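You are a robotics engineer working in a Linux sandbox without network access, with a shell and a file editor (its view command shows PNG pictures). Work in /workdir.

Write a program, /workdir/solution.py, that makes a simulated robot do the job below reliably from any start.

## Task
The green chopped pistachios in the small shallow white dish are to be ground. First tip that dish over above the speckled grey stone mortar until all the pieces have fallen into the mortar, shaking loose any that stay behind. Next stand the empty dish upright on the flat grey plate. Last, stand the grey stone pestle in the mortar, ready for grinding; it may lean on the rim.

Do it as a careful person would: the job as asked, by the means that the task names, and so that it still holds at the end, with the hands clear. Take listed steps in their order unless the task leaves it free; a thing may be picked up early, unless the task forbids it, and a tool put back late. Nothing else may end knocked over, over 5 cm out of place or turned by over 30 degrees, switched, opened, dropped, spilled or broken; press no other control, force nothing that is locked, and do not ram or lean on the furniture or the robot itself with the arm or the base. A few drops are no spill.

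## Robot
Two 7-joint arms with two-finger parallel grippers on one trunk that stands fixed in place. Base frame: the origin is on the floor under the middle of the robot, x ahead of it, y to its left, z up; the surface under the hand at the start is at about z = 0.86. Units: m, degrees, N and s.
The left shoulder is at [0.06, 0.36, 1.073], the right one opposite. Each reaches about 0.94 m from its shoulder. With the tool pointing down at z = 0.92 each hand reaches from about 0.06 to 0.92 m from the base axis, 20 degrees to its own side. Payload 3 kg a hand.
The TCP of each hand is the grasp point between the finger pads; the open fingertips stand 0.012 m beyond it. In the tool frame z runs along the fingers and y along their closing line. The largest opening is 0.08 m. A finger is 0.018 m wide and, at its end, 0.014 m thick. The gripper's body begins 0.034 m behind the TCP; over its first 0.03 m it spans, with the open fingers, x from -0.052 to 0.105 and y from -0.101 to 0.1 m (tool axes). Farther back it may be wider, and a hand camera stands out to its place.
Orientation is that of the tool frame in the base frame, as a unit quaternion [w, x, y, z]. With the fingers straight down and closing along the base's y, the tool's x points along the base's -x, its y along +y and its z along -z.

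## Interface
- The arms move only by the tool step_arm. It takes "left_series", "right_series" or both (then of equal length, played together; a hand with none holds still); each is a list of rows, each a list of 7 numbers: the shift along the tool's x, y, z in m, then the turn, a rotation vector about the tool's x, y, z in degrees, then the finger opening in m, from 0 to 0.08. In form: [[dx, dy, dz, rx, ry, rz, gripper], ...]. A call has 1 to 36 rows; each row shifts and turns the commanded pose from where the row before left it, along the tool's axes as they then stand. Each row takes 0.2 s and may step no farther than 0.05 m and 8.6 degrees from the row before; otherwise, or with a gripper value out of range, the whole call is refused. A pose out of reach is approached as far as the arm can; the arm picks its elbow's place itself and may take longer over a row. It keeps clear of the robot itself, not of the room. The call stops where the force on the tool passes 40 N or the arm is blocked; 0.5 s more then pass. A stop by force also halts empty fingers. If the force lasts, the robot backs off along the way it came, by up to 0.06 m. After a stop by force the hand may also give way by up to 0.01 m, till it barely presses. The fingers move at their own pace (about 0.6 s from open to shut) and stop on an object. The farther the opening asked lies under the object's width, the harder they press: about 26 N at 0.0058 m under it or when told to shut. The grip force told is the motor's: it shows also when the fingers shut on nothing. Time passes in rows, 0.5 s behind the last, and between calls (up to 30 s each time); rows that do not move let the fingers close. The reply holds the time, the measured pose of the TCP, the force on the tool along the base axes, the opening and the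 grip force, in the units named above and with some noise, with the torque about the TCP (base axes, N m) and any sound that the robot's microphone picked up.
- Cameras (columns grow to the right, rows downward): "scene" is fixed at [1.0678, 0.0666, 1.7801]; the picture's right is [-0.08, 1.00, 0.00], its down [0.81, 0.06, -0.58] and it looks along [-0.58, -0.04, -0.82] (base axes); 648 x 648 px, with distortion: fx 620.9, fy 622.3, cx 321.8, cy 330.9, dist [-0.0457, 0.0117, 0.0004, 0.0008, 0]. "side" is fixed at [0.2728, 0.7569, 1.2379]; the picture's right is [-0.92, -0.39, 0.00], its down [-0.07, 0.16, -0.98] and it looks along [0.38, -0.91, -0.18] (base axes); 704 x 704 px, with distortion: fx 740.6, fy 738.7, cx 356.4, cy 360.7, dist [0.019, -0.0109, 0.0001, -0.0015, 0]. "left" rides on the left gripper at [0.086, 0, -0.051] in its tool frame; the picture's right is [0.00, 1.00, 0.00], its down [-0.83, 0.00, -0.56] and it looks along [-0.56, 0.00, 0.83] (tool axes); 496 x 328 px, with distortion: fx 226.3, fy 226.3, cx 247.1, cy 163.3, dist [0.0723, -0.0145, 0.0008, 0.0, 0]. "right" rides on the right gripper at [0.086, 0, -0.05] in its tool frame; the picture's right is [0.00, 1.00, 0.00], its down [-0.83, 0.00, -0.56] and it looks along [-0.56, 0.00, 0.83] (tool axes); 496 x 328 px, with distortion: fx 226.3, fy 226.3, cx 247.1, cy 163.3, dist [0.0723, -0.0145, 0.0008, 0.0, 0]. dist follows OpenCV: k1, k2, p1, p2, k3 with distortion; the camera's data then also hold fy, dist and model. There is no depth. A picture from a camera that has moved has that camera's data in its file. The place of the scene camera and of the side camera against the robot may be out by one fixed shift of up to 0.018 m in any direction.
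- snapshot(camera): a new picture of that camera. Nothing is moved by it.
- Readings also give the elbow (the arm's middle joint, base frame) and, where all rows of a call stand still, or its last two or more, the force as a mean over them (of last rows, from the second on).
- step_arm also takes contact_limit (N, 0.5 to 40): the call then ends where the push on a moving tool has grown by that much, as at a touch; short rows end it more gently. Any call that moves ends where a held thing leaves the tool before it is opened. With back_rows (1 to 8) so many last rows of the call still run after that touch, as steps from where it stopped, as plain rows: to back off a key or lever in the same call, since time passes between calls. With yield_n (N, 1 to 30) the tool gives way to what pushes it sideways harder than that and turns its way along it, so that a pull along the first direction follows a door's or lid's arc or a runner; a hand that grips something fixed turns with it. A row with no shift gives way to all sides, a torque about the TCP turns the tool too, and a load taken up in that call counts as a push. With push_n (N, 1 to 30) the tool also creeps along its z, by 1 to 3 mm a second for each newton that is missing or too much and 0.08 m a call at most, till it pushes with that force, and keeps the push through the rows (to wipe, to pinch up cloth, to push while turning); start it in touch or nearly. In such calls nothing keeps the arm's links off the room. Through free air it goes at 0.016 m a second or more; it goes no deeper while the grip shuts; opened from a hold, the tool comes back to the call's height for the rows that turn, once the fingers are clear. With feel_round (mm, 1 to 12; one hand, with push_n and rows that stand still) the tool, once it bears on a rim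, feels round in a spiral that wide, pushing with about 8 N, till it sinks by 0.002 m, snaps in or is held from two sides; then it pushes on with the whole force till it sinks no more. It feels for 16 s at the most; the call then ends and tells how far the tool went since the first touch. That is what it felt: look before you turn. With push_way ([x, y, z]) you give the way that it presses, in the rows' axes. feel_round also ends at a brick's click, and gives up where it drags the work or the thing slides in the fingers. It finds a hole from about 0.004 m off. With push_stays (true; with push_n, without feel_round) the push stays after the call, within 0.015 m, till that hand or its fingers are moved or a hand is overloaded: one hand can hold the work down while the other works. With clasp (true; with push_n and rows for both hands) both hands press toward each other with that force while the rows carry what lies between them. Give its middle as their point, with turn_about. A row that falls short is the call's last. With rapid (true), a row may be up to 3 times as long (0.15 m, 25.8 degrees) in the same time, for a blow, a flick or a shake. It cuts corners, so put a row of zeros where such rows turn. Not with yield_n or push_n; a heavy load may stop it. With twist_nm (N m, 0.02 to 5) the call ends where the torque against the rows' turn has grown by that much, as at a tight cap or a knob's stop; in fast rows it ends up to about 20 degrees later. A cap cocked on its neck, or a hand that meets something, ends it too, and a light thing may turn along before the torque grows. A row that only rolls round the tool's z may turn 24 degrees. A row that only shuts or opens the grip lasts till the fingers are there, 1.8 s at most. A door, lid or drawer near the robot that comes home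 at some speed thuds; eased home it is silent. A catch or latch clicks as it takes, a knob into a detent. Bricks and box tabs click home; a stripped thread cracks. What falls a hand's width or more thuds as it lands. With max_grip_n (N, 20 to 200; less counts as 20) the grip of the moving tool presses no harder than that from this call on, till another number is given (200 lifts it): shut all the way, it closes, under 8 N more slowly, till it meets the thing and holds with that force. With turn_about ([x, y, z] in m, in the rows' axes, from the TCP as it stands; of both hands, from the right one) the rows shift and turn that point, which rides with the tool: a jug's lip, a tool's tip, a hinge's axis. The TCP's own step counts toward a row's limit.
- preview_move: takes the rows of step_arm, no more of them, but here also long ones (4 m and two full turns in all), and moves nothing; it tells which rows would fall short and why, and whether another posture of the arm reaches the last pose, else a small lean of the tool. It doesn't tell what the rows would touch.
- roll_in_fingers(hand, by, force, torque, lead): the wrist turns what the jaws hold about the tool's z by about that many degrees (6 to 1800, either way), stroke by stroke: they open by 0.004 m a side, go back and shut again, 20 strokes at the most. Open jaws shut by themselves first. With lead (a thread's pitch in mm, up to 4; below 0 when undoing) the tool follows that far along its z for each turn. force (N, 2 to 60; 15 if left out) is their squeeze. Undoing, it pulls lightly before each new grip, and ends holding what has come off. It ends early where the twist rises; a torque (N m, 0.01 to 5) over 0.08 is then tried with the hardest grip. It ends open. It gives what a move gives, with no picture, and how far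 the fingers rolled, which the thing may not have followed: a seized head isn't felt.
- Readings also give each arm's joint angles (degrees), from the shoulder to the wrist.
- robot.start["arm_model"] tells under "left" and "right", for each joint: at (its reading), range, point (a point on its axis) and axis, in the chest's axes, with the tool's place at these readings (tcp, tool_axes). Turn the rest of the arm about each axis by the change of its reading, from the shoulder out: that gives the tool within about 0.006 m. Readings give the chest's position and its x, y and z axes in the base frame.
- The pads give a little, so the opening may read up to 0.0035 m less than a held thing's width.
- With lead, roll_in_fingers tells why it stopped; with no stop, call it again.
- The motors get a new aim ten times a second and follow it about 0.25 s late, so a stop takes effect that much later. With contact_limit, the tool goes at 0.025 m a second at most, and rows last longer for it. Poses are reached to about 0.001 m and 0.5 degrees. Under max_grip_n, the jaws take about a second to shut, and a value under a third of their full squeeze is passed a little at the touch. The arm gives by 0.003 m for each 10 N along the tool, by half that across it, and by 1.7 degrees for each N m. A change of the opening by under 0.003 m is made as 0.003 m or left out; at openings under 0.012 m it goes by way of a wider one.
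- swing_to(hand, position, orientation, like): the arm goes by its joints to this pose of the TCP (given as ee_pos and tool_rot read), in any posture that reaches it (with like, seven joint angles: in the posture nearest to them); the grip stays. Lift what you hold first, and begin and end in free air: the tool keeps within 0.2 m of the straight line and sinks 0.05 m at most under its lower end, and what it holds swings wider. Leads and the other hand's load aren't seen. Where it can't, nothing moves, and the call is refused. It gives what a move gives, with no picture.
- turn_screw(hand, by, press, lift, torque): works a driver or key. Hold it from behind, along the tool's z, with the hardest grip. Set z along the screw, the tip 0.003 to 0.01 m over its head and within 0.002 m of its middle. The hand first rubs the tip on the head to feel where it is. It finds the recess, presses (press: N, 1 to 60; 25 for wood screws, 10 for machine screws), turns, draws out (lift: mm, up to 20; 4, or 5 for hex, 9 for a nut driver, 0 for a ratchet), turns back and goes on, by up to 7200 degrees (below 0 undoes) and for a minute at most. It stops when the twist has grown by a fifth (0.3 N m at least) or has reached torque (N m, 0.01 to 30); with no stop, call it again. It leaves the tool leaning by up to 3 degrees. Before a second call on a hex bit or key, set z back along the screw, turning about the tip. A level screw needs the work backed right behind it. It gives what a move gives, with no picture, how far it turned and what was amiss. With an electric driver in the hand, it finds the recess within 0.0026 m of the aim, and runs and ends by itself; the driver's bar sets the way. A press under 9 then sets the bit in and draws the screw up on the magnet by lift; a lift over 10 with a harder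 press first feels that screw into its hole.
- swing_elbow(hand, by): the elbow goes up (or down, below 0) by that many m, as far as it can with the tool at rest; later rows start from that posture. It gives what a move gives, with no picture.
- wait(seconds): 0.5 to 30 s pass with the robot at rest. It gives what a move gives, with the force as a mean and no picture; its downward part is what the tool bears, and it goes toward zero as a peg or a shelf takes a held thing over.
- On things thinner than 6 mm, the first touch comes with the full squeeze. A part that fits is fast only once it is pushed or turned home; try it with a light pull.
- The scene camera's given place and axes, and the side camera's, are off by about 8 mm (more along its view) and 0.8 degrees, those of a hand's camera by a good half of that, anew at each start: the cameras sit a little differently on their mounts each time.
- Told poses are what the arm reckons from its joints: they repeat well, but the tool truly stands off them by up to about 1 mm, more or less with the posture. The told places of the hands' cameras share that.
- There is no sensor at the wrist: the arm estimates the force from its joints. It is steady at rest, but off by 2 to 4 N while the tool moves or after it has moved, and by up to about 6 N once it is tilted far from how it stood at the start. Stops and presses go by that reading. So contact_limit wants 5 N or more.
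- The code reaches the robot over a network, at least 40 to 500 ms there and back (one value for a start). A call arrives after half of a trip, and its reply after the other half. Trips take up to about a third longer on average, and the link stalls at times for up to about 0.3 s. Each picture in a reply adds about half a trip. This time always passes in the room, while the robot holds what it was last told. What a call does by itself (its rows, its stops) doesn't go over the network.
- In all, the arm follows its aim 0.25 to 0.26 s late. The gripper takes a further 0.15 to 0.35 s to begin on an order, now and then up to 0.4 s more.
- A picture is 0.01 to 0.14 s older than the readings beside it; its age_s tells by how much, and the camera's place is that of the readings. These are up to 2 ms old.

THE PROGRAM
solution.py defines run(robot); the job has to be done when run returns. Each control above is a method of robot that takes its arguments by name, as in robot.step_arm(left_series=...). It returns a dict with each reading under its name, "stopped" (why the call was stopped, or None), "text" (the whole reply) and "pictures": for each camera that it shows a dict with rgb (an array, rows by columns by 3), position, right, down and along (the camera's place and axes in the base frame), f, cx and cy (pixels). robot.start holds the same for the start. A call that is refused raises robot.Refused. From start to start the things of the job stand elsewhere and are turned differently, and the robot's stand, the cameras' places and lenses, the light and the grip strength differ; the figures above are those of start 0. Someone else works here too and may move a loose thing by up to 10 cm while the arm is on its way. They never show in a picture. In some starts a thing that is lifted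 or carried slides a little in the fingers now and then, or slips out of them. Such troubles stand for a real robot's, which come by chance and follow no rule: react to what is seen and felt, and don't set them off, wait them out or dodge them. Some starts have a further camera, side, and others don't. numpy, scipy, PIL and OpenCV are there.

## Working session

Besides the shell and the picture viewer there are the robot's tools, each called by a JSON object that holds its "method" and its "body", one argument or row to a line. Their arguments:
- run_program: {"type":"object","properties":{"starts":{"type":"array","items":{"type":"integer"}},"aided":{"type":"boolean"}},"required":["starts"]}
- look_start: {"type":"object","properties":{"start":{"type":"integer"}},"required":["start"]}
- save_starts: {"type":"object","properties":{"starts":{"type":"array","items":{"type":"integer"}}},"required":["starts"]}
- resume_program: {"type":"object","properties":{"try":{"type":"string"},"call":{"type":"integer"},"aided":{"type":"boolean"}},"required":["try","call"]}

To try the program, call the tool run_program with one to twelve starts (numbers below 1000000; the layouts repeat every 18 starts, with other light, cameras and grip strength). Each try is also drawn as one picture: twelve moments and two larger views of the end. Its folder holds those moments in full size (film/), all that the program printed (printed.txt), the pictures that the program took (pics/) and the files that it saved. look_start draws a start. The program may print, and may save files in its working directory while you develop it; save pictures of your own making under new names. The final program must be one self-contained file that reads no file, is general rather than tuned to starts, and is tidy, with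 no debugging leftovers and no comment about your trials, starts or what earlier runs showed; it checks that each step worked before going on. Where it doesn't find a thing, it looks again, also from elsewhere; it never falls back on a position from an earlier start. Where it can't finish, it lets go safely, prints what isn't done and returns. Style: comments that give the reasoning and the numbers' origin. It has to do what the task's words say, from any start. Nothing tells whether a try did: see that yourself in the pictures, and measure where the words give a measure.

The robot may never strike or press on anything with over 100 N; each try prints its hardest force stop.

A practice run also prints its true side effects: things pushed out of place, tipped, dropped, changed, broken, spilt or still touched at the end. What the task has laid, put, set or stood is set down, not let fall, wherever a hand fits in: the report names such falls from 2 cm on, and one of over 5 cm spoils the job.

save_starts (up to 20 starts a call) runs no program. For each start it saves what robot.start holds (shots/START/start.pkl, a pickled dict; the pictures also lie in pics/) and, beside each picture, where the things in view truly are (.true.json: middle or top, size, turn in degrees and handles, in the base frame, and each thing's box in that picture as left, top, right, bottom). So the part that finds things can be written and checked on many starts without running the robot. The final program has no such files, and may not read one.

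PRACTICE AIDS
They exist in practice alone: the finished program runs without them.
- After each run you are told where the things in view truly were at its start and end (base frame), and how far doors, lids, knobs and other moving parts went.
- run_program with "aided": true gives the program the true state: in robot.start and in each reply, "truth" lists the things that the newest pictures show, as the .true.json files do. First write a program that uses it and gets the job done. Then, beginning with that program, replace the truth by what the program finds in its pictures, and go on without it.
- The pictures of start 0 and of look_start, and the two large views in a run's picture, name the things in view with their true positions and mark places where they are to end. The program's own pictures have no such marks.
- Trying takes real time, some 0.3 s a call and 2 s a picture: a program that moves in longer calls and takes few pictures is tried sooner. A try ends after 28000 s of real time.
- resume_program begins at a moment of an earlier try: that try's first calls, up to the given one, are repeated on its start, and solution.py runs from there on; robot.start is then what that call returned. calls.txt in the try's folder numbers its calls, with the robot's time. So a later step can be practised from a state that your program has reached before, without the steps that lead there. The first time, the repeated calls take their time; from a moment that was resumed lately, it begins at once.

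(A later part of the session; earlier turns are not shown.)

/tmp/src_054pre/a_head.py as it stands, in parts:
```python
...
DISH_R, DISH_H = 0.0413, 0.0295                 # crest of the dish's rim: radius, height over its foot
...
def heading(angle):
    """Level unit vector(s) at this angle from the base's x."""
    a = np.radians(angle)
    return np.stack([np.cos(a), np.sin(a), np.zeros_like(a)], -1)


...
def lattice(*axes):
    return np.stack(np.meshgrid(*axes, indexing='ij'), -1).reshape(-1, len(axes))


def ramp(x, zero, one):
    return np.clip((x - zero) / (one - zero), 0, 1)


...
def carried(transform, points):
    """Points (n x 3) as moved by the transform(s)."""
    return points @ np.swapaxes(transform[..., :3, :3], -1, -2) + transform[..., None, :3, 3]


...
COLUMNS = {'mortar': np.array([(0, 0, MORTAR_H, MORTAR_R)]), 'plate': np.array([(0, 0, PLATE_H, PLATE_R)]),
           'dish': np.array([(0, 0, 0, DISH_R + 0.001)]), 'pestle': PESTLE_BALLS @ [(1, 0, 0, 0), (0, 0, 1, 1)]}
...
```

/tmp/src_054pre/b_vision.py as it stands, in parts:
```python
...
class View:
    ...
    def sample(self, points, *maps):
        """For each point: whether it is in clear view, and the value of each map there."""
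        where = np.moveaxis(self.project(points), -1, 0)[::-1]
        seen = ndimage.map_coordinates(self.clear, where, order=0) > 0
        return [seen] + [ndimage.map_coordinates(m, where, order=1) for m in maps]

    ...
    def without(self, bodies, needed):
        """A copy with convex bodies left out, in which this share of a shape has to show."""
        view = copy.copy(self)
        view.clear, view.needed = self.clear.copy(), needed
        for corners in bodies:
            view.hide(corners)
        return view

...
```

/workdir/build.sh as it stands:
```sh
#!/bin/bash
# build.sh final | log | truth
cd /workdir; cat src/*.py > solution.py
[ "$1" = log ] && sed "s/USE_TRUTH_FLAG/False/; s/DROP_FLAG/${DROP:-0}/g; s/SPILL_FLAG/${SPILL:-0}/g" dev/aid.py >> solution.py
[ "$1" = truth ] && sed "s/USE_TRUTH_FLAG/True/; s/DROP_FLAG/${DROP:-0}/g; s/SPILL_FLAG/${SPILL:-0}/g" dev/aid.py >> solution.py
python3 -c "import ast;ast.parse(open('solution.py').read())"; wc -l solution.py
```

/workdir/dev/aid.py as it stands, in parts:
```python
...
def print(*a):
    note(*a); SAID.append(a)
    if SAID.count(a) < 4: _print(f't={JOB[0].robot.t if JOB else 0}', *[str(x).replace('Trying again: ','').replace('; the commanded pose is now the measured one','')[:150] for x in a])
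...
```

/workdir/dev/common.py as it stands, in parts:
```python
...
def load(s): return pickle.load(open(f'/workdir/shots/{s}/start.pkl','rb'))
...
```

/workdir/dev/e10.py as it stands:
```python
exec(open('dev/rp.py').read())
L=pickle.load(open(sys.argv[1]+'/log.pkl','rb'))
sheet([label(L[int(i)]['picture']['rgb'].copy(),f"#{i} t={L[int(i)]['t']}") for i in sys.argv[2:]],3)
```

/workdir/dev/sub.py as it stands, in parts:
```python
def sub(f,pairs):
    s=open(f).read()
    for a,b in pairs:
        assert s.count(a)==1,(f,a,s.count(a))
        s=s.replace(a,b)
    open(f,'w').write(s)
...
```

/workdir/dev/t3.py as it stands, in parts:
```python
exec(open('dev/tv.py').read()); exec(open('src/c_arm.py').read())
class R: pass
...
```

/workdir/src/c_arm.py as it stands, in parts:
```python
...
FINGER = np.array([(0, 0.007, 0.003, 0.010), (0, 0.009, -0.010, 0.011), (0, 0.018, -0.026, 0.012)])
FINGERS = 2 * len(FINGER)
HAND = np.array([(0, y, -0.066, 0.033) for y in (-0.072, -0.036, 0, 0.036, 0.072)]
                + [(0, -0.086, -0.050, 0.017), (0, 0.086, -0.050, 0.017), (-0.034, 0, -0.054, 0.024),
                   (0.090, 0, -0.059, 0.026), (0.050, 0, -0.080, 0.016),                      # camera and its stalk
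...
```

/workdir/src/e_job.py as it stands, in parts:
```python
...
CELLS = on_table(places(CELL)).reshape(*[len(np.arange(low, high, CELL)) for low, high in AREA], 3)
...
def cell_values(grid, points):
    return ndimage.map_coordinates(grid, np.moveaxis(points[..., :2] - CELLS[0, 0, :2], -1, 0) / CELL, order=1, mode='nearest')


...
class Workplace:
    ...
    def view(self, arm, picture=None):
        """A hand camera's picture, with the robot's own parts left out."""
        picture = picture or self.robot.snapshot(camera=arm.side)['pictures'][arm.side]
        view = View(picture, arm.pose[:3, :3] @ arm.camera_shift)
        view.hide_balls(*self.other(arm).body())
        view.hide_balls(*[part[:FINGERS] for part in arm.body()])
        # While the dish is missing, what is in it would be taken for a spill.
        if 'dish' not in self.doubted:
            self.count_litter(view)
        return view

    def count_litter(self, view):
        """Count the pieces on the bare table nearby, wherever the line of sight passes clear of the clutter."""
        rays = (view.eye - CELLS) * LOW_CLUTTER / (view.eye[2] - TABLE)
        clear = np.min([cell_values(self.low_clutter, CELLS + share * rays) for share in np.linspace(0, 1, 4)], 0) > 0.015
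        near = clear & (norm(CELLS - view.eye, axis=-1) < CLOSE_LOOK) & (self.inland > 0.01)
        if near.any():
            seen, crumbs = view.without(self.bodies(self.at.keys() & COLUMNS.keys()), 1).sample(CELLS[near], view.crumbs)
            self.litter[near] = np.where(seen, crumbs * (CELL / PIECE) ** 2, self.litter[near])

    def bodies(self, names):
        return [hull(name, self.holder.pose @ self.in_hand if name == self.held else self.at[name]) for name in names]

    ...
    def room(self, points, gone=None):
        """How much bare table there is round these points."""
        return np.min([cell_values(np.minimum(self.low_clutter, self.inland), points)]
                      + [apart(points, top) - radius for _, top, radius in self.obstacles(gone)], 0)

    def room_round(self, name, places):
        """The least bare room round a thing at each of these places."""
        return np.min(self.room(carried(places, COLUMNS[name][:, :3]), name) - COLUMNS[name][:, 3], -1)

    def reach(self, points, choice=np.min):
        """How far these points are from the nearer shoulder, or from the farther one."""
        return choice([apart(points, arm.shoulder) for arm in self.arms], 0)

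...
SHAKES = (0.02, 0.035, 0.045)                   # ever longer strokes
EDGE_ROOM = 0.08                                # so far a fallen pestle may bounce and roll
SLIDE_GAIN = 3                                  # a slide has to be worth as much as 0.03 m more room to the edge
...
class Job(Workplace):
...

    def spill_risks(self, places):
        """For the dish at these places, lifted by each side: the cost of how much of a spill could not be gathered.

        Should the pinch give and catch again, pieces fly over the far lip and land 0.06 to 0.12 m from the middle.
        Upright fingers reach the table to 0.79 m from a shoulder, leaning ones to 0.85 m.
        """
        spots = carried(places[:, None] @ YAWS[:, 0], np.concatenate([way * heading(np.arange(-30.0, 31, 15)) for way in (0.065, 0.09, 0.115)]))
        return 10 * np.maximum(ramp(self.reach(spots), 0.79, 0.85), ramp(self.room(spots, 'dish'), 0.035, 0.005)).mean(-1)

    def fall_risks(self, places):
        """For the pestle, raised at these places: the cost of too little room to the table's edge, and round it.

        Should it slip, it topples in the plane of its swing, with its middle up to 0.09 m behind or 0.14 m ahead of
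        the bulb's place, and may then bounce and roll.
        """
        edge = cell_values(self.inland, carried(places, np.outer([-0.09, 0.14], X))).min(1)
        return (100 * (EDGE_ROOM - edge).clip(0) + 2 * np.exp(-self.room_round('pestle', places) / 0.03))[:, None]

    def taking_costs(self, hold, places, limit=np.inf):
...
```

```bash
cd /workdir; export OMP_NUM_THREADS=1; sed -n 172,200p runs/054_start137/trace.txt | cut -c1-210; python - <<'E'
import pickle
L=pickle.load(open('runs/054_start137/log.pkl','rb')); print([(i,e['t']) for i,e in enumerate(L) if 160<e['t']<380])
E
```

```text
pinch 4 at [0.76 0.28] litter 14.6 -> 15.7 hoped 11.4
t=290.7 l set_out<pinch_up<pinch_up<gather n=10 p=[0.7599, 0.2794, 1.0091] w=0.0176 G=0.1 F=[-1.5, 0.3, -0.7] q=[ 25  33 -24  83  15  66 -32]   
t=292.2 l grip<pinch_up<pinch_up<gather n=1 p=[0.76, 0.2795, 1.0084] w=0.0702 G=0.1 F=[-1.7, -0.1, -0.8] q=[ 25  33 -24  84  14  66 -32]   
t=294.3 l pinch_up<pinch_up<gather n=7 p=[0.7606, 0.2805, 0.8822] w=0.0702 G=0.1 F=[-1.0, 1.2, 0.5] q=[ 23  42 -21  88  17  53 -33]   
t=295.6 l pinch_up<pinch_up<gather n=3 p=[0.7606, 0.2796, 0.8734] w=0.0702 G=0.1 F=[-0.1, 1.7, 0.3] q=[ 23  43 -20  88  18  52 -33]   
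t=298.5 l grip<pinch_up<pinch_up<gather n=1 p=[0.7607, 0.2796, 0.8736] w=0.003 G=0.5 F=[-0.1, 1.7, 0.2] q=[ 23  42 -20  88  18  52 -33]   
t=301.2 l pinch_up<pinch_up<gather n=10 p=[0.7601, 0.2801, 1.0091] w=0.0028 G=0.1 F=[-2.3, -0.5, 0.0] q=[ 25  33 -24  84  14  66 -31]   
t=304.4 l set_out<pinch_up<pinch_up<gather n=10 p=[0.5759, -0.102, 1.0247] w=0.0028 G=0.0 F=[-2.2, -0.5, -0.7] q=[ 59  29 -22  86  11  66  51]   
    find dish #40 left q=2.41 err=[-0.4 -0.6  0. ] p=[ 0.576 -0.102  0.89 ] cpu=0.2
t=307.1 l pinch_up<pinch_up<gather n=7 p=[0.5762, -0.1021, 0.8902] w=0.0028 G=0.2 F=[-0.6, 1.1, -0.4] q=[ 59  39 -20  92  16  52  48]   
t=308.3 l grip<pinch_up<pinch_up<gather n=1 p=[0.5762, -0.1021, 0.8902] w=0.0178 G=0.1 F=[-0.6, 1.0, -0.6] q=[ 59  39 -20  92  16  51  48]   
t=310.4 l pinch_up<pinch_up<gather n=7 p=[0.5755, -0.1021, 1.0246] w=0.0178 G=0.0 F=[-1.8, 0.1, -0.6] q=[ 59  29 -22  87  11  66  50]   
pinch 5 at [0.76 0.28] litter 15.7 -> 25.2 hoped 21.0
t=313.2 l stand_by<set_out<pinch_up<pinch_up<gather n=9 p=[0.5715, 0.2242, 1.252] w=0.0178 G=0.1 F=[-1.2, -0.1, -1.0] q=[ 46  -6 -30  98  -3  87  17]   
t=317.8 r set_out<pinch_up<pinch_up<gather n=14 p=[0.7725, -0.0608, 1.008] w=0.0178 G=0.1 F=[-0.9, 0.8, 0.6] q=[ 23  49   0  53   0  78 -82]   
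t=319.5 r grip<pinch_up<pinch_up<gather n=1 p=[0.7725, -0.0611, 1.0076] w=0.07 G=0.0 F=[-0.7, 0.5, 1.3] q=[ 23  49   0  53   0  78 -82]   
t=321.6 r pinch_up<pinch_up<gather n=7 p=[0.7757, -0.0612, 0.881] w=0.07 G=0.0 F=[-1.0, 1.0, 0.5] q=[ 22  55   0  61  -1  64 -82]   
t=323.6 r pinch_up<pinch_up<gather n=3 p=[0.7759, -0.0612, 0.8732] w=0.0698 G=0.0 F=[-2.6, 1.5, 3.9] q=[ 22  56   1  61  -1  63 -82]   
t=324.9 r grip<pinch_up<pinch_up<gather n=1 p=[0.776, -0.0611, 0.8732] w=0.0496 G=0.2 F=[-0.5, 0.7, 3.2] q=[ 22  56   1  61  -1  63 -82]  stopped in row 1 (right hand): the force on the tool passed its limit at
t=327.6 r pinch_up<pinch_up<gather n=10 p=[0.7751, -0.0599, 1.0077] w=0.0032 G=0.0 F=[0.6, 0.1, -1.2] q=[ 22  50   2  52  -1  78 -82]   
t=330.7 r set_out<pinch_up<pinch_up<gather n=5 p=[0.5764, -0.1004, 1.0253] w=0.0032 G=0.0 F=[-1.2, -0.2, -0.3] q=[ 25   8   2 116  -1  57 -63]   
    find dish #42 right q=2.49 err=[ 1.6 -2.6  0. ] p=[ 0.578 -0.104  0.89 ] cpu=0.2
t=334.1 r pinch_up<pinch_up<gather n=7 p=[0.577, -0.1038, 0.8903] w=0.0032 G=0.0 F=[0.4, 0.0, 0.7] q=[ 26  19   0 122   0  39 -64]   
t=335.4 r grip<pinch_up<pinch_up<gather n=1 p=[0.5769, -0.1038, 0.8902] w=0.0184 G=0.1 F=[0.4, 0.1, 0.7] q=[ 26  19   0 122   0  39 -64]   
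t=337.4 r pinch_up<pinch_up<gather n=7 p=[0.5752, -0.102, 1.0251] w=0.0184 G=0.0 F=[-0.6, 0.0, -1.5] q=[ 26   7   1 116   0  56 -64]   
pinch 6 at [ 0.775 -0.06 ] litter 25.2 -> 16.9 hoped 12.7
pinch [0.915 0.18 ] there is no way for the hand to its next place
t=339.9 l set_out<pinch_up<pinch_up<gather n=7 p=[0.7601, 0.2797, 1.0098] w=0.0178 G=0.1 F=[-1.5, 1.0, -0.7] q=[ 32  35 -34  83  21  67  40]   
t=341.4 l grip<pinch_up<pinch_up<gather n=1 p=[0.7603, 0.2793, 1.0088] w=0.0698 G=0.0 F=[-1.2, 1.3, -1.7] q=[ 32  35 -34  84  20  67  40]   
[(27, 160.5), (28, 160.5), (29, 177.8), (30, 184.8), (31, 205.9), (32, 209.3), (33, 229.6), (34, 233.1), (35, 253.0), (36, 257.2), (37, 278.6), (38, 281.9), (39, 301.2), (40, 304.4), (41, 327.6), (42, 330.7), (43, 351.5), (44, 358.0), (45, 378.0)]
```

```bash
cd /workdir; export OMP_NUM_THREADS=1; python dev/e10.py runs/054_start137 13 14 29 38 39 40 41 43 45
```

```text
(no output)
```

View /workdir/pics/a.png

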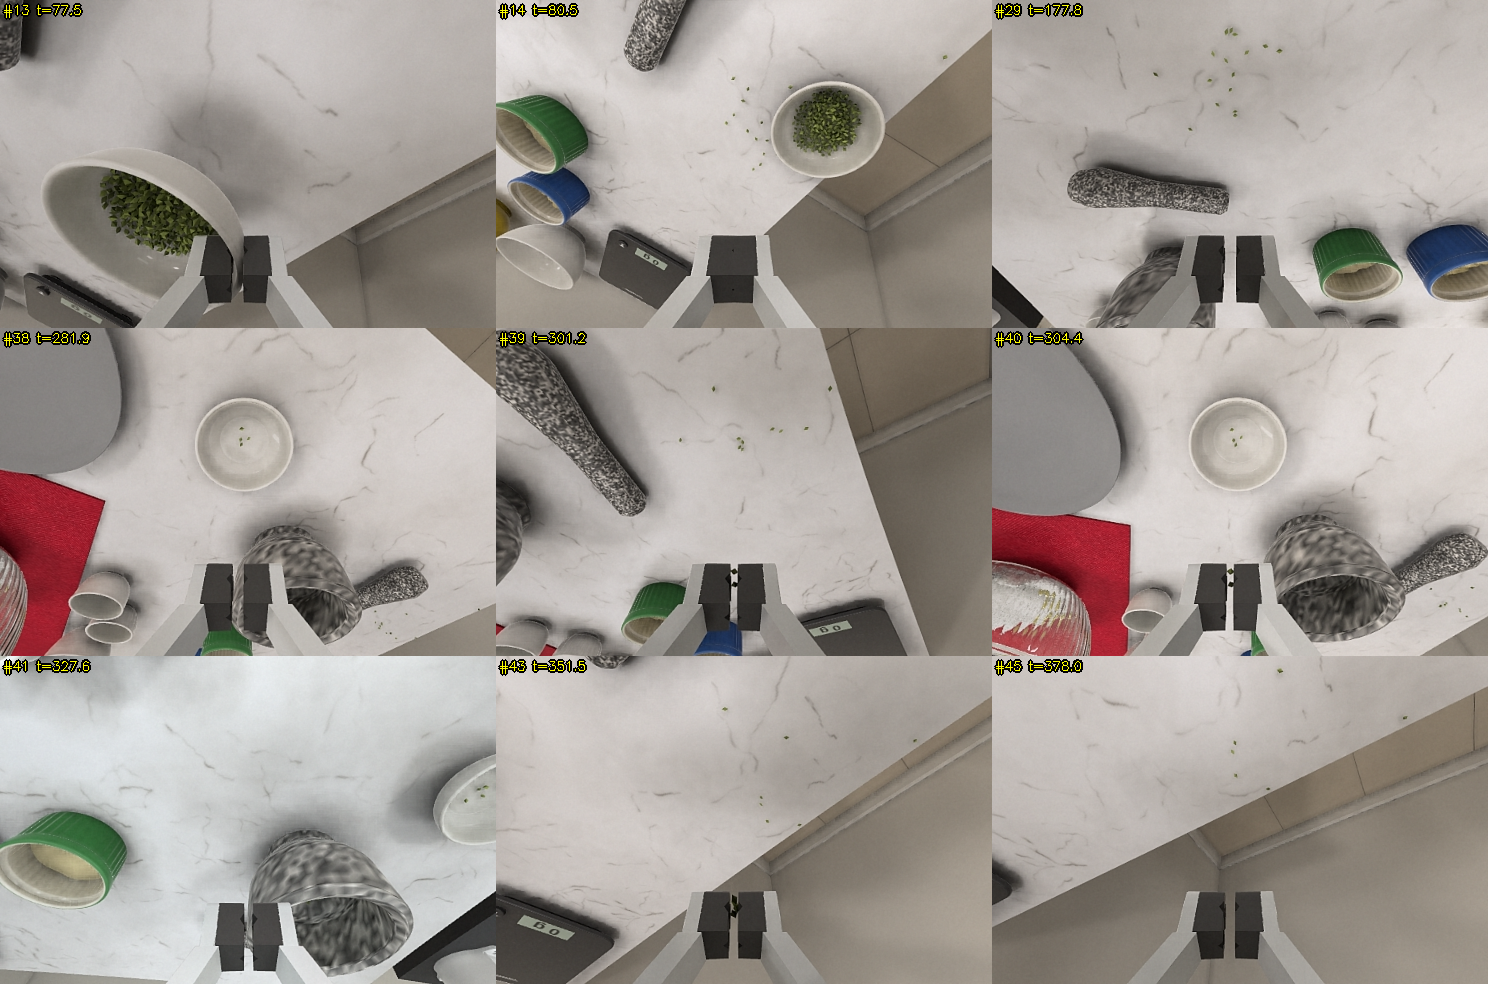

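```bash
cd /workdir; export OMP_NUM_THREADS=1; python - <<'E'
exec(open('dev/sub.py').read())
sub('src/e_job.py',[
("            self.count_litter(view)\n","            self.count_litter(view.without([carried(arm.pose, GAP), *self.bodies(self.at.keys() & COLUMNS.keys())], 1))\n"),
("view.without(self.bodies(self.at.keys() & COLUMNS.keys()), 1).sample(CELLS[near], view.crumbs)","view.sample(CELLS[near], view.crumbs)"),
("EDGE_ROOM = 0.08                                # so far a fallen pestle may bounce and roll","EDGE_ROOM = 0.08                                # so far a fallen thing may bounce and roll"),
('''        """For the dish at these places, lifted by each side: the cost of how much of a spill could not be gathered.
''','''        """For the dish, lifted at these places by each side: the cost of the table's edge, and of a spill out of reach.
'''),
("""        return 10 * np.maximum(ramp(self.reach(spots), 0.79, 0.85), ramp(self.room(spots, 'dish'), 0.035, 0.005)).mean(-1)
""","""        lost = np.maximum(ramp(self.reach(spots), 0.79, 0.85), ramp(self.room(spots, 'dish'), 0.035, 0.005)).mean(-1)
        return 10 * lost + self.edge_risks(carried(places, DISH_R * heading(np.arange(0.0, 360, 30))))
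"""),
('''the cost of too little room to the table's edge, and round it.''','''the cost of the table's edge, and of too little room.'''),
("""        edge = cell_values(self.inland, carried(places, np.outer([-0.09, 0.14], X))).min(1)
        return (100 * (EDGE_ROOM - edge).clip(0) + 2 * np.exp(-self.room_round('pestle', places) / 0.03))[:, None]
""","""        return self.edge_risks(carried(places, np.outer([-0.09, 0.14], X))) + 2 * np.exp(-self.room_round('pestle', places)[:, None] / 0.03)
"""),
("""    def spill_risks(self, places):""",'''    def edge_risks(self, points):
        """For each row of points on which a thing may fall: a cost of 1 for every 0.01 m too near the table's edge."""
        return 100 * (EDGE_ROOM - cell_values(self.inland, points).min(1, keepdims=True)).clip(0)

    def spill_risks(self, places):'''),
])
sub('src/c_arm.py',[("FINGERS = 2 * len(FINGER)\n","FINGERS = 2 * len(FINGER)\nGAP = lattice((-0.012, 0.012), (-0.006, 0.006), (-0.006, 0.014))      # a box round what the shut fingertips may hold\n")])
E
grep -n "def without" -A16 src/b_vision.py; ./build.sh truth; (python dev/fake.py q 0 1 2 3 4 5 6 7 8 > /tmp/f1.txt 2>&1 & python dev/fake.py q 9 10 11 12 13 14 15 16 17 > /tmp/f2.txt 2>&1; wait); cat /tmp/f1.txt /tmp/f2.txt | grep -v "job is done\|pestle lean" | sed "s/'[a-z ]*slide pestle.*//" | cut -c1-160
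```

```text
56:    def without(self, bodies, needed):
57-        """A copy with convex bodies left out, in which this share of a shape has to show."""
58-        view = copy.copy(self)
59-        view.clear, view.needed = self.clear.copy(), needed
60-        for corners in bodies:
61-            view.hide(corners)
62-        return view
63-
64-    def through(self, rim, needed):
65-        """A copy of just what shows through an opening."""
66-        view = self.without([rim], needed)
67-        view.clear = self.clear - view.clear
68-        return view
69-
70-    def share(self, values, seen):
71-        """Mean over the points in view; a shape of which too little shows counts for less."""
72-        return np.sum(values * seen, -1) / np.maximum(seen.sum(-1), self.needed * seen.shape[-1])
1806 solution.py
t=89.6 == 0 cpu 9.9 sim 90 ['no slide dish: cost 3.0', 
t=86.2 == 1 cpu 4.6 sim 86 ['slide dish gain 3: cost 10.3 -> 1.2 [0.9  0.28] -> [0.78 0.28]', 'no slide dish: cost 1.2', 
t=104.7 == 2 cpu 10.5 sim 105 ['slide dish gain 3: cost 4.9 -> 0.3 [0.87 0.27] -> [0.82 0.24]', 'no slide dish: cost 0.3', 
t=96.4 == 3 cpu 6.3 sim 96 ['slide dish gain 3: cost 12.9 -> 0.5 [0.85 0.27] -> [0.75 0.21]', 'no slide dish: cost 0.5', 
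t=86.8 == 4 cpu 9.2 sim 87 ['no slide dish: cost 0.2', 
t=74.9 == 5 cpu 3.3 sim 75 ['no slide dish: cost 1.5', 
t=95.7 == 6 cpu 9.3 sim 96 ['no slide dish: cost 1.9', 
t=91.4 == 7 cpu 8.8 sim 91 ['no slide dish: cost 0.6', 
t=93.3 == 8 cpu 7.7 sim 93 ['no slide dish: cost 0.3', 
t=94.1 == 9 cpu 6.9 sim 94 ['no slide dish: cost 2.6', 
t=98.7 == 10 cpu 9.6 sim 99 ['slide dish gain 3: cost 10.3 -> 0.4 [0.92 0.28] -> [0.82 0.22]', 'no slide dish: cost 0.4', 
t=102.9 == 11 cpu 10.0 sim 103 ['slide dish gain 3: cost 6.4 -> 2.2 [0.86 0.22] -> [0.8  0.22]', 'no slide dish: cost 2.2', 
t=104.7 == 12 cpu 7.5 sim 105 ['slide dish gain 3: cost 10.4 -> 1.1 [0.92 0.23] -> [0.74 0.23]', 'no slide dish: cost 1.1', 
t=87.4 == 13 cpu 6.9 sim 87 ['no slide dish: cost 0.2', 
t=75.9 == 14 cpu 3.4 sim 76 ['no slide dish: cost 0.3', 
t=110.1 == 15 cpu 8.1 sim 110 ['slide dish gain 3: cost 9.5 -> 0.3 [0.91 0.29] -> [0.73 0.29]', 'no slide dish: cost 0.3', 
t=95.0 == 16 cpu 9.9 sim 95 ['no slide dish: cost 3.2', 
t=94.4 == 17 cpu 9.3 sim 94 ['no slide dish: cost 0.5', 
```

```bash
cd /workdir; python - <<'E'
exec(open('dev/sub.py').read())
sub('src/e_job.py',[
("            self.count_litter(view.without([carried(arm.pose, GAP), *self.bodies(self.at.keys() & COLUMNS.keys())], 1))\n","            self.count_litter(view, [carried(arm.pose, GAP), *self.bodies(self.at.keys() & COLUMNS.keys())])\n"),
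("def count_litter(self, view):","def count_litter(self, view, bodies):"),
("view.sample(CELLS[near], view.crumbs)","view.without(bodies, 1).sample(CELLS[near], view.crumbs)"),
("wherever the line of sight passes clear of the clutter.","wherever the line of sight passes the clutter and these bodies."),
])
E
cat src/b_vision.py
```

```text
# ---------------------------------------------------------------- pictures

SCATTER = heading(np.arange(24) * 137.5) * np.sqrt(np.linspace(0.02, 1, 24))[:, None]      # spread over a unit disc


def blur(image, sigma):
    return cv2.GaussianBlur(image, (0, 0), sigma)


class View:
    """A picture with its camera, and the maps that the shape fits sample.

    Brightness and colour are taken as logarithms, so that differences are ratios and hold in any light.
    """

    def __init__(self, picture, shift=0.0):
        self.eye = np.array(picture['position'], float) + shift
        self.axes = np.array([picture['right'], picture['down'], picture['along']], float)
        self.focal = np.array([picture['f'], picture.get('fy', picture['f'])])
        self.centre = np.array([picture['cx'], picture['cy']])
        self.dist = picture.get('dist', np.zeros(5))
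        self.rgb = picture['rgb'].astype(np.float32)
        self.clear = np.ones(self.rgb.shape[:2], np.uint8)
        self.needed = 0.85

    def project(self, points):
        """Pixels (column, row) of points; those behind or far beside the camera land outside the picture."""
        local = (points - self.eye) @ self.axes.T
        x, y = np.moveaxis(local[..., :2] / np.maximum(local[..., 2:], 1e-4), -1, 0)
        k1, k2, p1, p2, k3 = self.dist
        r2 = np.minimum(x * x + y * y, 2.5)       # the lens polynomial holds only about as far as the corners
        gain = 1 + r2 * (k1 + r2 * (k2 + r2 * k3))
        bent = np.stack([x * gain + 2 * p1 * x * y + p2 * (r2 + 2 * np.minimum(x * x, r2)),
                         y * gain + 2 * p2 * x * y + p1 * (r2 + 2 * np.minimum(y * y, r2))], -1)
        bent[(x * x + y * y > 2.5) | (local[..., 2] < 0.01)] = -9
        return bent * self.focal + self.centre

    def sample(self, points, *maps):
        """For each point: whether it is in clear view, and the value of each map there."""
        where = np.moveaxis(self.project(points), -1, 0)[::-1]
        seen = ndimage.map_coordinates(self.clear, where, order=0) > 0
        return [seen] + [ndimage.map_coordinates(m, where, order=1) for m in maps]

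    def hide(self, corners):
        """Leave out what the convex body with these corners covers."""
        pixels = self.project(corners)
        pixels = pixels[np.abs(pixels - self.centre).max(1) < 8 * self.focal[0]]
        if len(pixels) > 2:
            cv2.fillConvexPoly(self.clear, cv2.convexHull(np.round(pixels).astype(np.int32)), 0)

    def hide_balls(self, centres, radii):
        for outline in circle(self, centres, unit(centres - self.eye), radii[:, None, None] * 1.1, 12)[0]:
            self.hide(outline)

    def without(self, bodies, needed):
        """A copy with convex bodies left out, in which this share of a shape has to show."""
        view = copy.copy(self)
        view.clear, view.needed = self.clear.copy(), needed
        for corners in bodies:
            view.hide(corners)
        return view

    def through(self, rim, needed):
        """A copy of just what shows through an opening."""
        view = self.without([rim], needed)
        view.clear = self.clear - view.clear
        return view

    def share(self, values, seen):
        """Mean over the points in view; a shape of which too little shows counts for less."""
        return np.sum(values * seen, -1) / np.maximum(seen.sum(-1), self.needed * seen.shape[-1])

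    def pixel(self, points):
        """Size of a pixel at these points."""
        return norm(points - self.eye, axis=-1, keepdims=True) / self.focal[0]

    @cached_property
    def raw(self):
        return np.log(self.rgb.mean(2) + 20)       # the offset keeps the grain of dark parts small

    @cached_property
    def light(self):
        return blur(self.raw, 0.8)

    @cached_property
    def even(self):
        """Brightness with the speckle evened out and the edges kept."""
        return blur(cv2.medianBlur(self.raw, 5), 0.6)

    @cached_property
    def tint(self):
        """log(green/red) and log(green/blue), against the picture's bright, pale parts (marble, robot)."""
        red, green, blue = np.moveaxis(np.log(blur(self.rgb, 1.0) + 12), -1, 0)
        tint = np.stack([green - red, green - blue])
        pale = (self.light > np.percentile(self.light, 70)) & (np.abs(tint).max(0) < 0.3)
        return tint - (np.median(tint[:, pale], axis=1)[:, None, None] if pale.any() else 0)

    @cached_property
    def grey(self):
        return ramp(np.abs(self.tint).max(0), 0.24, 0.14)

    @cached_property
    def green(self):
        """Pistachio colour: yellowish green, unlike both the pure green ramekin and the yellow foods."""
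        over_red, over_blue = self.tint
        return ramp(over_blue, 0.15, 0.3) * ramp(over_red, 0.0, 0.06) * ramp(over_red / np.maximum(over_blue, 0.1), 0.8, 0.55)

    @cached_property
    def crumbs(self):
        """The share that loose pieces cover: dark dots that are greener than the ground between them."""
        ground = np.float32(cv2.morphologyEx(self.light, cv2.MORPH_BLACKHAT, np.ones((15, 15))) < 0.08)
        over_red, over_blue = [tint - blur(tint * ground, 8) / (blur(ground, 8) + 1e-3) for tint in self.tint]
        return blur((1 - ground) * (over_blue > 0.03) * (over_red > 0), 2)

    @cached_property
    def speckle(self):
        """Contrast of light and dark specks side by side, which no edge or shadow has, less the camera's grain."""
        size = np.clip(0.009 * self.focal[0] / max(self.eye[2] - TABLE - MORTAR_H, 0.05), 7, 21)      # specks are up to 0.009 m wide
        fine, window = blur(self.raw, 0.7), np.ones((int(size) | 1,) * 2, np.uint8)
        specks = np.minimum(*[blur(cv2.morphologyEx(fine, kind, window), 1.5) for kind in (cv2.MORPH_TOPHAT, cv2.MORPH_BLACKHAT)])
        level = np.exp(self.even)
        return np.maximum(specks - 1.5 * np.median(specks * level) / level, 0)

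    @cached_property
    def stone(self):
        return ramp(self.speckle, 0.004, 0.02) * self.grey

    @cached_property
    def plain(self):
        """Grey or white surface without edges; the median passes over the marble's thin veins."""
        detail = cv2.medianBlur(np.abs(self.light - blur(self.raw, 2.5)), 5)
        return ramp(detail, 0.022, 0.010) * self.grey


def climb(score, guess, step, rounds):
    """Maximise score(candidates, coarseness) on ever finer lattices; coarseness halves from 1."""
    guess, step = np.array(guess, float), np.array(step, float)
    offsets = lattice(*[range(-2, 3) if len(guess) <= 3 else range(-1, 2)] * len(guess))
    offsets = offsets[np.argsort(np.abs(offsets).sum(1), kind='stable')]      # a tie stays put
    for coarse in 0.5 ** np.arange(rounds):
        for _ in range(4):
            candidates = guess + offsets * step * coarse
            values = score(candidates, coarse)
            guess = candidates[values.argmax()]
            if np.abs(offsets[values.argmax()]).max() < np.abs(offsets).max():
                break
    return guess, values.max()


def search(score, candidates, step, rounds, tries=3, spacing=0.04):
    """Climb from the best few candidates that lie apart; gives the best fit and its score."""
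    values = np.concatenate([score(part, 1.0) for part in np.array_split(candidates, len(candidates) // 2000 + 1)])
    fits = []
    for _ in range(tries):
        best = candidates[values.argmax()]
        fits.append(climb(score, best, step, rounds))
        values[apart(candidates, best) < spacing] = -np.inf
    return max(fits, key=lambda fit: fit[1])


def places(step, near=None, within=0.13):
    """Lattice of (x, y) over the whole table, or round a place as far as a thing may have been moved."""
    if near is None:
        return lattice(*[np.arange(low, high, step) for low, high in AREA])
    span = np.arange(-within, within + step / 2, step)
    return np.asarray(near)[:2] + lattice(span, span)


def across(view, points, normals, width, *maps):
    """Each map's values a width (at least 1.3 pixels) inside and outside an outline."""
    reach = normals * np.maximum(width, 1.3 * view.pixel(points))
    inner, outer = view.sample(points - reach, *maps), view.sample(points + reach, *maps)
    return [inner[0] & outer[0]] + inner[1:] + outer[1:]


def step_across(view, points, normals, width, image):
    """The sharp part of the rise in brightness outward; the even slope of a soft shadow cancels."""
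    seen, inner, outer = across(view, points, normals, width, image)
    seen_far, far_inner, far_outer = across(view, points, 2.5 * normals, width, image)
    return seen & seen_far, (outer - inner) - (far_outer - far_inner) / 2.5


def circle(view, centres, axes, radius, count):
    """Points of circles, with their outward normals as the camera sees them."""
    first = unit(np.cross(axes, [0.6, 0.8, 0.01]))[..., None, :]
    second = np.cross(axes[..., None, :], first)
    angle = np.linspace(0, 2 * np.pi, count, endpoint=False)[:, None]
    spokes = np.cos(angle) * first + np.sin(angle) * second
    points = centres[:, None] + radius * spokes
    normals = unit(np.cross(points - view.eye, np.cross(axes[..., None, :], spokes)))
    return points, normals * np.sign(dot(normals, spokes))


def stone_score(view, points, normals, core, width):
    """How well speckled stone fills an outline, with bright marble round it."""
    seen, stone, light = view.sample(core, view.stone, view.even)
    filled = view.share(stone, seen)
    shade = np.sum(light * seen, 1, keepdims=True) / np.maximum(seen.sum(1, keepdims=True), 1)
    seen, stone, grey, light = view.sample(points + normals * (width + 4 * view.pixel(points)), view.stone, view.grey, view.even)
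    free = view.share((1 - stone) * grey * ramp(light - shade, -0.3, 0.1), seen)
    return filled * free


def stone_evidence(view, points, normals, core, width):
    """Signs for an outline less signs against it, so that nothing is gained by sliding it into or out of view.

    The speckle tells the stone from its shadow; the sharp edge helps where a far camera blurs the speckle away.
    """
    seen, inner, outer = across(view, points + 0.0025 * normals, 2 * normals, width, view.speckle)
    signs = seen * ((inner - outer) / (inner + outer + 0.01) - 0.3)
    seen, rise = step_across(view, points, normals, width, view.even)
    signs += 0.6 * seen * np.tanh(rise / 0.12)
    seen, stone = view.sample(core, view.stone)
    return signs.mean(1) + np.mean(seen * (stone - 0.5), 1) + 0.5 * stone_score(view, points, normals, core, width)


def round_outline(view, poses, rings, count):
    """Points and normals of the outline of a round thing, given as rings (radius, height), and points inside it."""
    origin, axis = poses[:, None, :3, 3], poses[:, None, :3, 2]
    sight = unit(origin + axis * rings[:, 1].mean() - view.eye)
    side = unit(np.cross(sight, axis) + 1e-6)
    angle = np.linspace(0.05, 2 * np.pi + 0.05, count, endpoint=False)[:, None]
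    normals = np.cos(angle) * side + np.sin(angle) * np.cross(side, sight)
    for _ in range(2):
        # The outline in each direction is the ring that reaches out farthest; the second pass adds perspective.
        radial = normals - axis * dot(normals, axis)
        ring = rings[np.argmax(norm(radial, axis=-1, keepdims=True) * rings[:, 0] + dot(normals, axis) * rings[:, 1], -1)]
        points = origin + unit(radial) * ring[..., :1] + axis * ring[..., 1:]
        ray = unit(points - view.eye)
        normals = unit(normals - ray * dot(normals, ray))
    middle = points.mean(1, keepdims=True)
    return points, normals, middle + (points - middle) * np.resize([0.8, 0.6, 0.8, 0.3], count)[:, None]


def mortar_outline(view, xy, count):
    return round_outline(view, shift(on_table(xy)), MORTAR_RINGS, count)


def find_mortar(view, near):
    def edges(xy, coarse):
        """The outline but for the foot, which is lost in shadow, and the edge of the dark bore."""
        points, normals, _ = mortar_outline(view, xy, 72)
        seen, rise = step_across(view, points, normals, 0.004 * coarse + 0.001, view.even)
        outline = np.tanh(rise / 0.15) * seen * (points[..., 2] > TABLE + 0.05)
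        points, normals = circle(view, on_table(xy, MORTAR_H), UP, 0.0525, 72)
        seen, rise = step_across(view, points, normals, 0.004 * coarse + 0.001, view.even)
        on_rim = view.sample(points + 0.005 * normals, view.stone)[1]
        return np.mean(outline + 0.6 * on_rim * np.tanh(rise / 0.15) * seen, 1)

    xy, _ = search(lambda xy, coarse: stone_evidence(view, *mortar_outline(view, xy, 36), 0.005 * coarse), places(0.016, near), (0.008, 0.008), 2)
    xy, edge = search(edges, places(0.004, xy, 0.048), (0.002, 0.002), 4, spacing=0.01)
    return shift(on_table(xy)), min(stone_score(view, *mortar_outline(view, xy[None], 36), 0.003)[0] / 0.42, edge / 0.18)


def find_plate(view, near):
    def edges(xy, coarse):
        """Toward the camera the plate's shadow may be darker than the plate."""
        points, normals = circle(view, on_table(xy, PLATE_H), UP, PLATE_R, 90)
        seen, rise = step_across(view, points, normals, 0.002 * coarse + 0.001, view.light)
        return view.share(np.tanh(np.where(normals[..., 2] < -0.3, np.abs(rise) / 2, rise) / 0.06), seen)

    def filling(xy, coarse):
        """An evenly grey disc, darker than the marble beyond its shadow."""
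        centres = on_table(xy, PLATE_H)
        points, normals = circle(view, centres, UP, PLATE_R, 36)
        seen, grey, inner = view.sample(points - (points - centres[:, None]) * np.resize([0.1, 0.1, 0.4], 36)[:, None], view.grey, view.light)
        shade = np.sum(inner * seen, 1, keepdims=True) / np.maximum(seen.sum(1, keepdims=True), 1)
        even = view.share(ramp(np.abs(inner - shade), 0.35, 0.15) * grey, seen)
        seen, grey, outer = view.sample(points + normals * 0.016, view.grey, view.light)
        return even * view.share(ramp(outer - shade, 0.1, 0.25) * grey, seen)

    xy, _ = search(filling, places(0.012, near), (0.006, 0.006), 1)
    xy, edge = search(edges, places(0.003, xy, 0.036), (0.002, 0.002), 4, tries=1)
    return shift(on_table(xy)), filling(xy[None], 0.4)[0] * edge / 0.36


def pestle_outline(view, poses):
    """Points and normals of the pestle's outline, and points inside it."""
    balls = carried(poses, np.outer(PESTLE_BALLS[:, 0], X))
    side = unit(np.cross(poses[:, None, :3, 0], balls - view.eye))
    lengthwise = unit(np.cross(balls - view.eye, side))
    angle = np.radians(np.linspace(-65, 65, 7))[:, None]
    thick_cap = np.sin(angle) * side[:, :1] - np.cos(angle) * lengthwise[:, :1]
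    thin_cap = np.sin(angle) * side[:, -1:] + np.cos(angle) * lengthwise[:, -1:]
    normals = np.concatenate([side, -side, thick_cap, thin_cap], 1)
    ball = list(range(len(PESTLE_BALLS))) * 2 + [0] * len(angle) + [-1] * len(angle)
    spokes = normals * PESTLE_BALLS[ball, 1:]
    return balls[:, ball] + spokes, normals, balls[:, ball] + 0.45 * spokes


def pestle_evidence(view, poses, coarse):
    return stone_evidence(view, *pestle_outline(view, poses), 0.003 * coarse)


def pestle_score(view, poses):
    return stone_score(view, *pestle_outline(view, poses), 0.002) / 0.7


def find_pestle(view, near, last, trust, on_end):
    """The pestle on the table.  Its bulb is blunt, so once it has been raised it may also stand there on end."""
    def lying(fits):
        return pose(turn(UP, fits[:, 2]), on_table(fits)) @ RESTING['pestle']

    def upright(fits):
        return pose(turn(Y, -90), on_table(fits, BULB))

    def rate(poses):
        return lambda fits, coarse: pestle_evidence(view, poses(fits), coarse)

    spots = places(0.008, near)
    seen, stone = view.sample(on_table(spots, BULB), view.stone)
    spots = spots[seen & (stone > 0.4)]
    if not len(spots):
        return pose(), 0.0
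    angles, step = np.arange(0.0, 180, 12), (0.004, 0.004, 5)
    fit, _ = search(rate(lying), np.column_stack([np.repeat(spots, len(angles), 0), np.tile(angles, len(spots))]), step, 2)
    # The lattice is too coarse for a close look along the shaft, so the last pose is tried as well.
    guesses = [fit, fit + [0, 0, 180]] + ([] if near is None else [(*near[:2], bearing(last[:3, 0]))])
    poses = lying(np.array([climb(rate(lying), guess, step, 4)[0] for guess in guesses]))
    if on_end:
        poses = np.concatenate([poses, upright(search(rate(upright), spots, step[:2], 4)[0][None])])
    # Its shadow may pass for the bulb; so if both ends fit about alike, it is taken to point as it last did.
    best = np.argmax(pestle_evidence(view, poses, 1 / 8) + trust * poses[:, :3, 0] @ last[:3, 0])
    return poses[best], pestle_score(view, poses)[best]


def find_pestle_in_mortar(view, mortar):
    """The pestle leaning in the mortar.  The end that sticks out helps to place it, but is no proof, since a pestle
    that lies behind the mortar looks the same.  The proof is the light shaft against the dark bore."""
    outside = view.without([hull('mortar', mortar)], 0.15)
    inside = view.through(carried(mortar, heading(np.arange(0.0, 360, 10)) * MORTAR_BORE + UP * MORTAR_H), 0.25)
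    light = blur(view.raw, max(0.002 / view.pixel(mortar[:3, 3] + UP * MORTAR_H)[0], 0.8))

    def poses(fits):
        return mortar @ spin(UP, fits[:, 0]) @ leaning(fits[:, 1].clip(5, 52))

    def against_bore(poses):
        balls = carried(poses, np.outer(PESTLE_BALLS[:, 0], X))
        side = unit(np.cross(poses[:, None, :3, 0], balls - view.eye)) * PESTLE_BALLS[:, 1:]
        seen, level = inside.sample(balls + np.multiply.outer([-1.4, -0.5, 0.5, 1.4], side), light)
        return inside.share(np.minimum(level[1] - level[0], level[2] - level[3]).clip(-0.8, 0.8), seen.all(0))

    fit, _ = search(lambda fits, coarse: pestle_evidence(outside, poses(fits), coarse) + 0.8 * against_bore(poses(fits)),
                    lattice(np.arange(0.0, 360, 8), np.arange(8.0, 53, 4)), (4, 2), 3, spacing=20)
    return poses(fit[None])[0], against_bore(poses(fit[None]))[0] / 0.35


def find_dish(view, near, filled, base):
    """The upright dish, standing so high over the table.  While it is sure to be filled, that tells it from the bowls."""
    def heap(xy, _):
        seen, green = view.sample(on_table(xy, base + 0.011)[:, None] + 0.026 * SCATTER, view.green)
        seen_round, grey = view.sample(on_table(xy, base + DISH_H)[:, None] + heading(np.arange(0.0, 360, 20)) * 0.046, view.grey)
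        return view.share(green, seen) * view.share(grey, seen_round)

    def rim(xy, coarse):
        """A line that is brighter than both the shaded inner wall and what lies outside."""
        centres = on_table(xy, base + DISH_H)
        points, normals = circle(view, centres, UP, DISH_R - 0.0006, 48)
        seen, inner, outer = across(view, points, normals, 0.002 * coarse + 0.0025 + view.pixel(points), view.light)
        _, crest, grey = view.sample(points, view.light, view.grey)
        line = view.share((np.tanh((crest - inner) / 0.05) + np.tanh((crest - outer) / 0.05)) / 2 * grey, seen)
        if filled:
            return line
        seen, inside, grey, green = view.sample(centres[:, None] + 0.033 * SCATTER, view.light, view.grey, view.green)
        white = ramp(np.abs(inside - np.median(crest, 1, keepdims=True)), 0.45, 0.3) * grey
        return line * view.share(np.maximum(white, green), seen)

    if not filled:
        xy, line = search(rim, places(0.003, near), (0.001, 0.001), 3, spacing=0.006)
        return shift(on_table(xy, base + DISH_H)), line / 0.38
    xy, green = search(heap, places(0.01, near), (0.005, 0.005), 2)
    xy, line = search(rim, places(0.002, xy, 0.024), (0.001, 0.001), 3, spacing=0.006)
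    return shift(on_table(xy, base + DISH_H)), min(green / 0.4, line / 0.3)


def fit_held_dish(view, tool, as_taken):
    """The dish's pose in the tool frame: it may have slid along or across the pads, or tilted about the pinch."""
    def poses(fits):
        return shift(fits[:, :2] @ [X, UP]) @ spin(Y, fits[:, 2]) @ as_taken

    def edges(fits, coarse):
        """The outline, against any background, and the rim's edge over the darker inside."""
        placed, width = tool @ poses(fits), 0.001 * coarse + 0.0006
        seen, rise = step_across(view, *round_outline(view, placed, DISH_RINGS, 60)[:2], width, view.light)
        outline = np.mean(np.tanh(np.abs(rise) / 0.1) * seen, 1)
        seen, rise = step_across(view, *circle(view, placed[:, :3, 3], placed[:, :3, 2], DISH_R - 0.002, 60), width, view.light)
        return outline + np.mean(np.tanh(rise / 0.1) * seen, 1) - 0.015 * np.abs(fits[:, 2])

    guesses = lattice(np.linspace(-0.008, 0.008, 9), np.linspace(-0.004, 0.012, 11), [-6, 0, 6])
    return poses(search(edges, guesses, (0.001, 0.001, 2), 3, spacing=0.002)[0][None])[0]


def fit_held_pestle(view, tool, as_taken):
    """The pestle's pose in the tool frame: it may have swung more or less than planned, though rarely by much."""
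    angles = np.arange(-66.0, 31, 2)
    poses = as_taken @ shift(X * PESTLE_KNOB) @ spin(Y, -angles) @ shift(X * -PESTLE_KNOB)
    return poses[np.argmax(pestle_evidence(view, tool @ poses, 0.4) + 0.7 * pestle_score(view, tool @ poses) - 0.1 * np.sqrt(np.abs(angles) / 5))]


def green_area(view, dish):
    """How much pistachio colour shows through the dish's rim, in square mm."""
    inside = view.through(carried(dish, heading(np.arange(0.0, 360, 10)) * (DISH_R - 0.002)), 1)
    return np.sum(view.green * inside.clear) * (1000 * view.pixel(dish[:3, 3])[0]) ** 2


def camera_shift(view, tool, opening):
    """How far a hand's camera sits off its told place, in tool axes, from where it sees the dark finger pads.

    The pads are 0.1 m from the lens, so they show a shift well, and the camera's small turn hardly matters.
    """
    x, tip, back, thick = PAD
    edges = [((x, 0.003, tip), (x, thick - 0.001, tip), (1, 0, 1)), ((-x, 0.003, back), (-x, thick - 0.001, back), (-1, 0, -1)),
             ((x, thick, tip), (x, thick, back), (0, 1, 0)), ((x, thick, back), (-x, thick, back), (0, 1, 0))]
    points = np.concatenate([np.linspace(a, b, 9)[1:-1] for a, b, _ in edges]) + [0, opening / 2, 0]
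    normals = np.repeat([unit(np.array(n, float)) for _, _, n in edges], 7, 0)
    points = carried(tool, np.concatenate([points, points * [1, -1, 1]]))
    normals = np.concatenate([normals, normals * [1, -1, 1]]) @ tool[:3, :3].T

    def score(shifts, coarse):
        seen, inner, outer = across(view, points - (shifts @ tool[:3, :3].T)[:, None], normals, 0.002 * coarse, view.light)
        return view.share(np.tanh((outer - inner) / 0.5), seen)

    return search(score, lattice(*[np.arange(-0.012, 0.0121, 0.002)] * 3), (0.001,) * 3, 4, spacing=0.004)[0]
```

```bash
cd /workdir; export OMP_NUM_THREADS=1; ./build.sh truth; python dev/fake.py q 3 | cut -c1-100; ./build.sh log
```

```text
1806 solution.py
t=96.4 == 3 cpu 5.8 sim 96 ['slide dish gain 3: cost 12.9 -> 0.5 [0.85 0.27] -> [0.75 0.21]', 'no sl
t=96.4 t=96.4 The job is done.
pestle lean 46 radial 46
1806 solution.py
```

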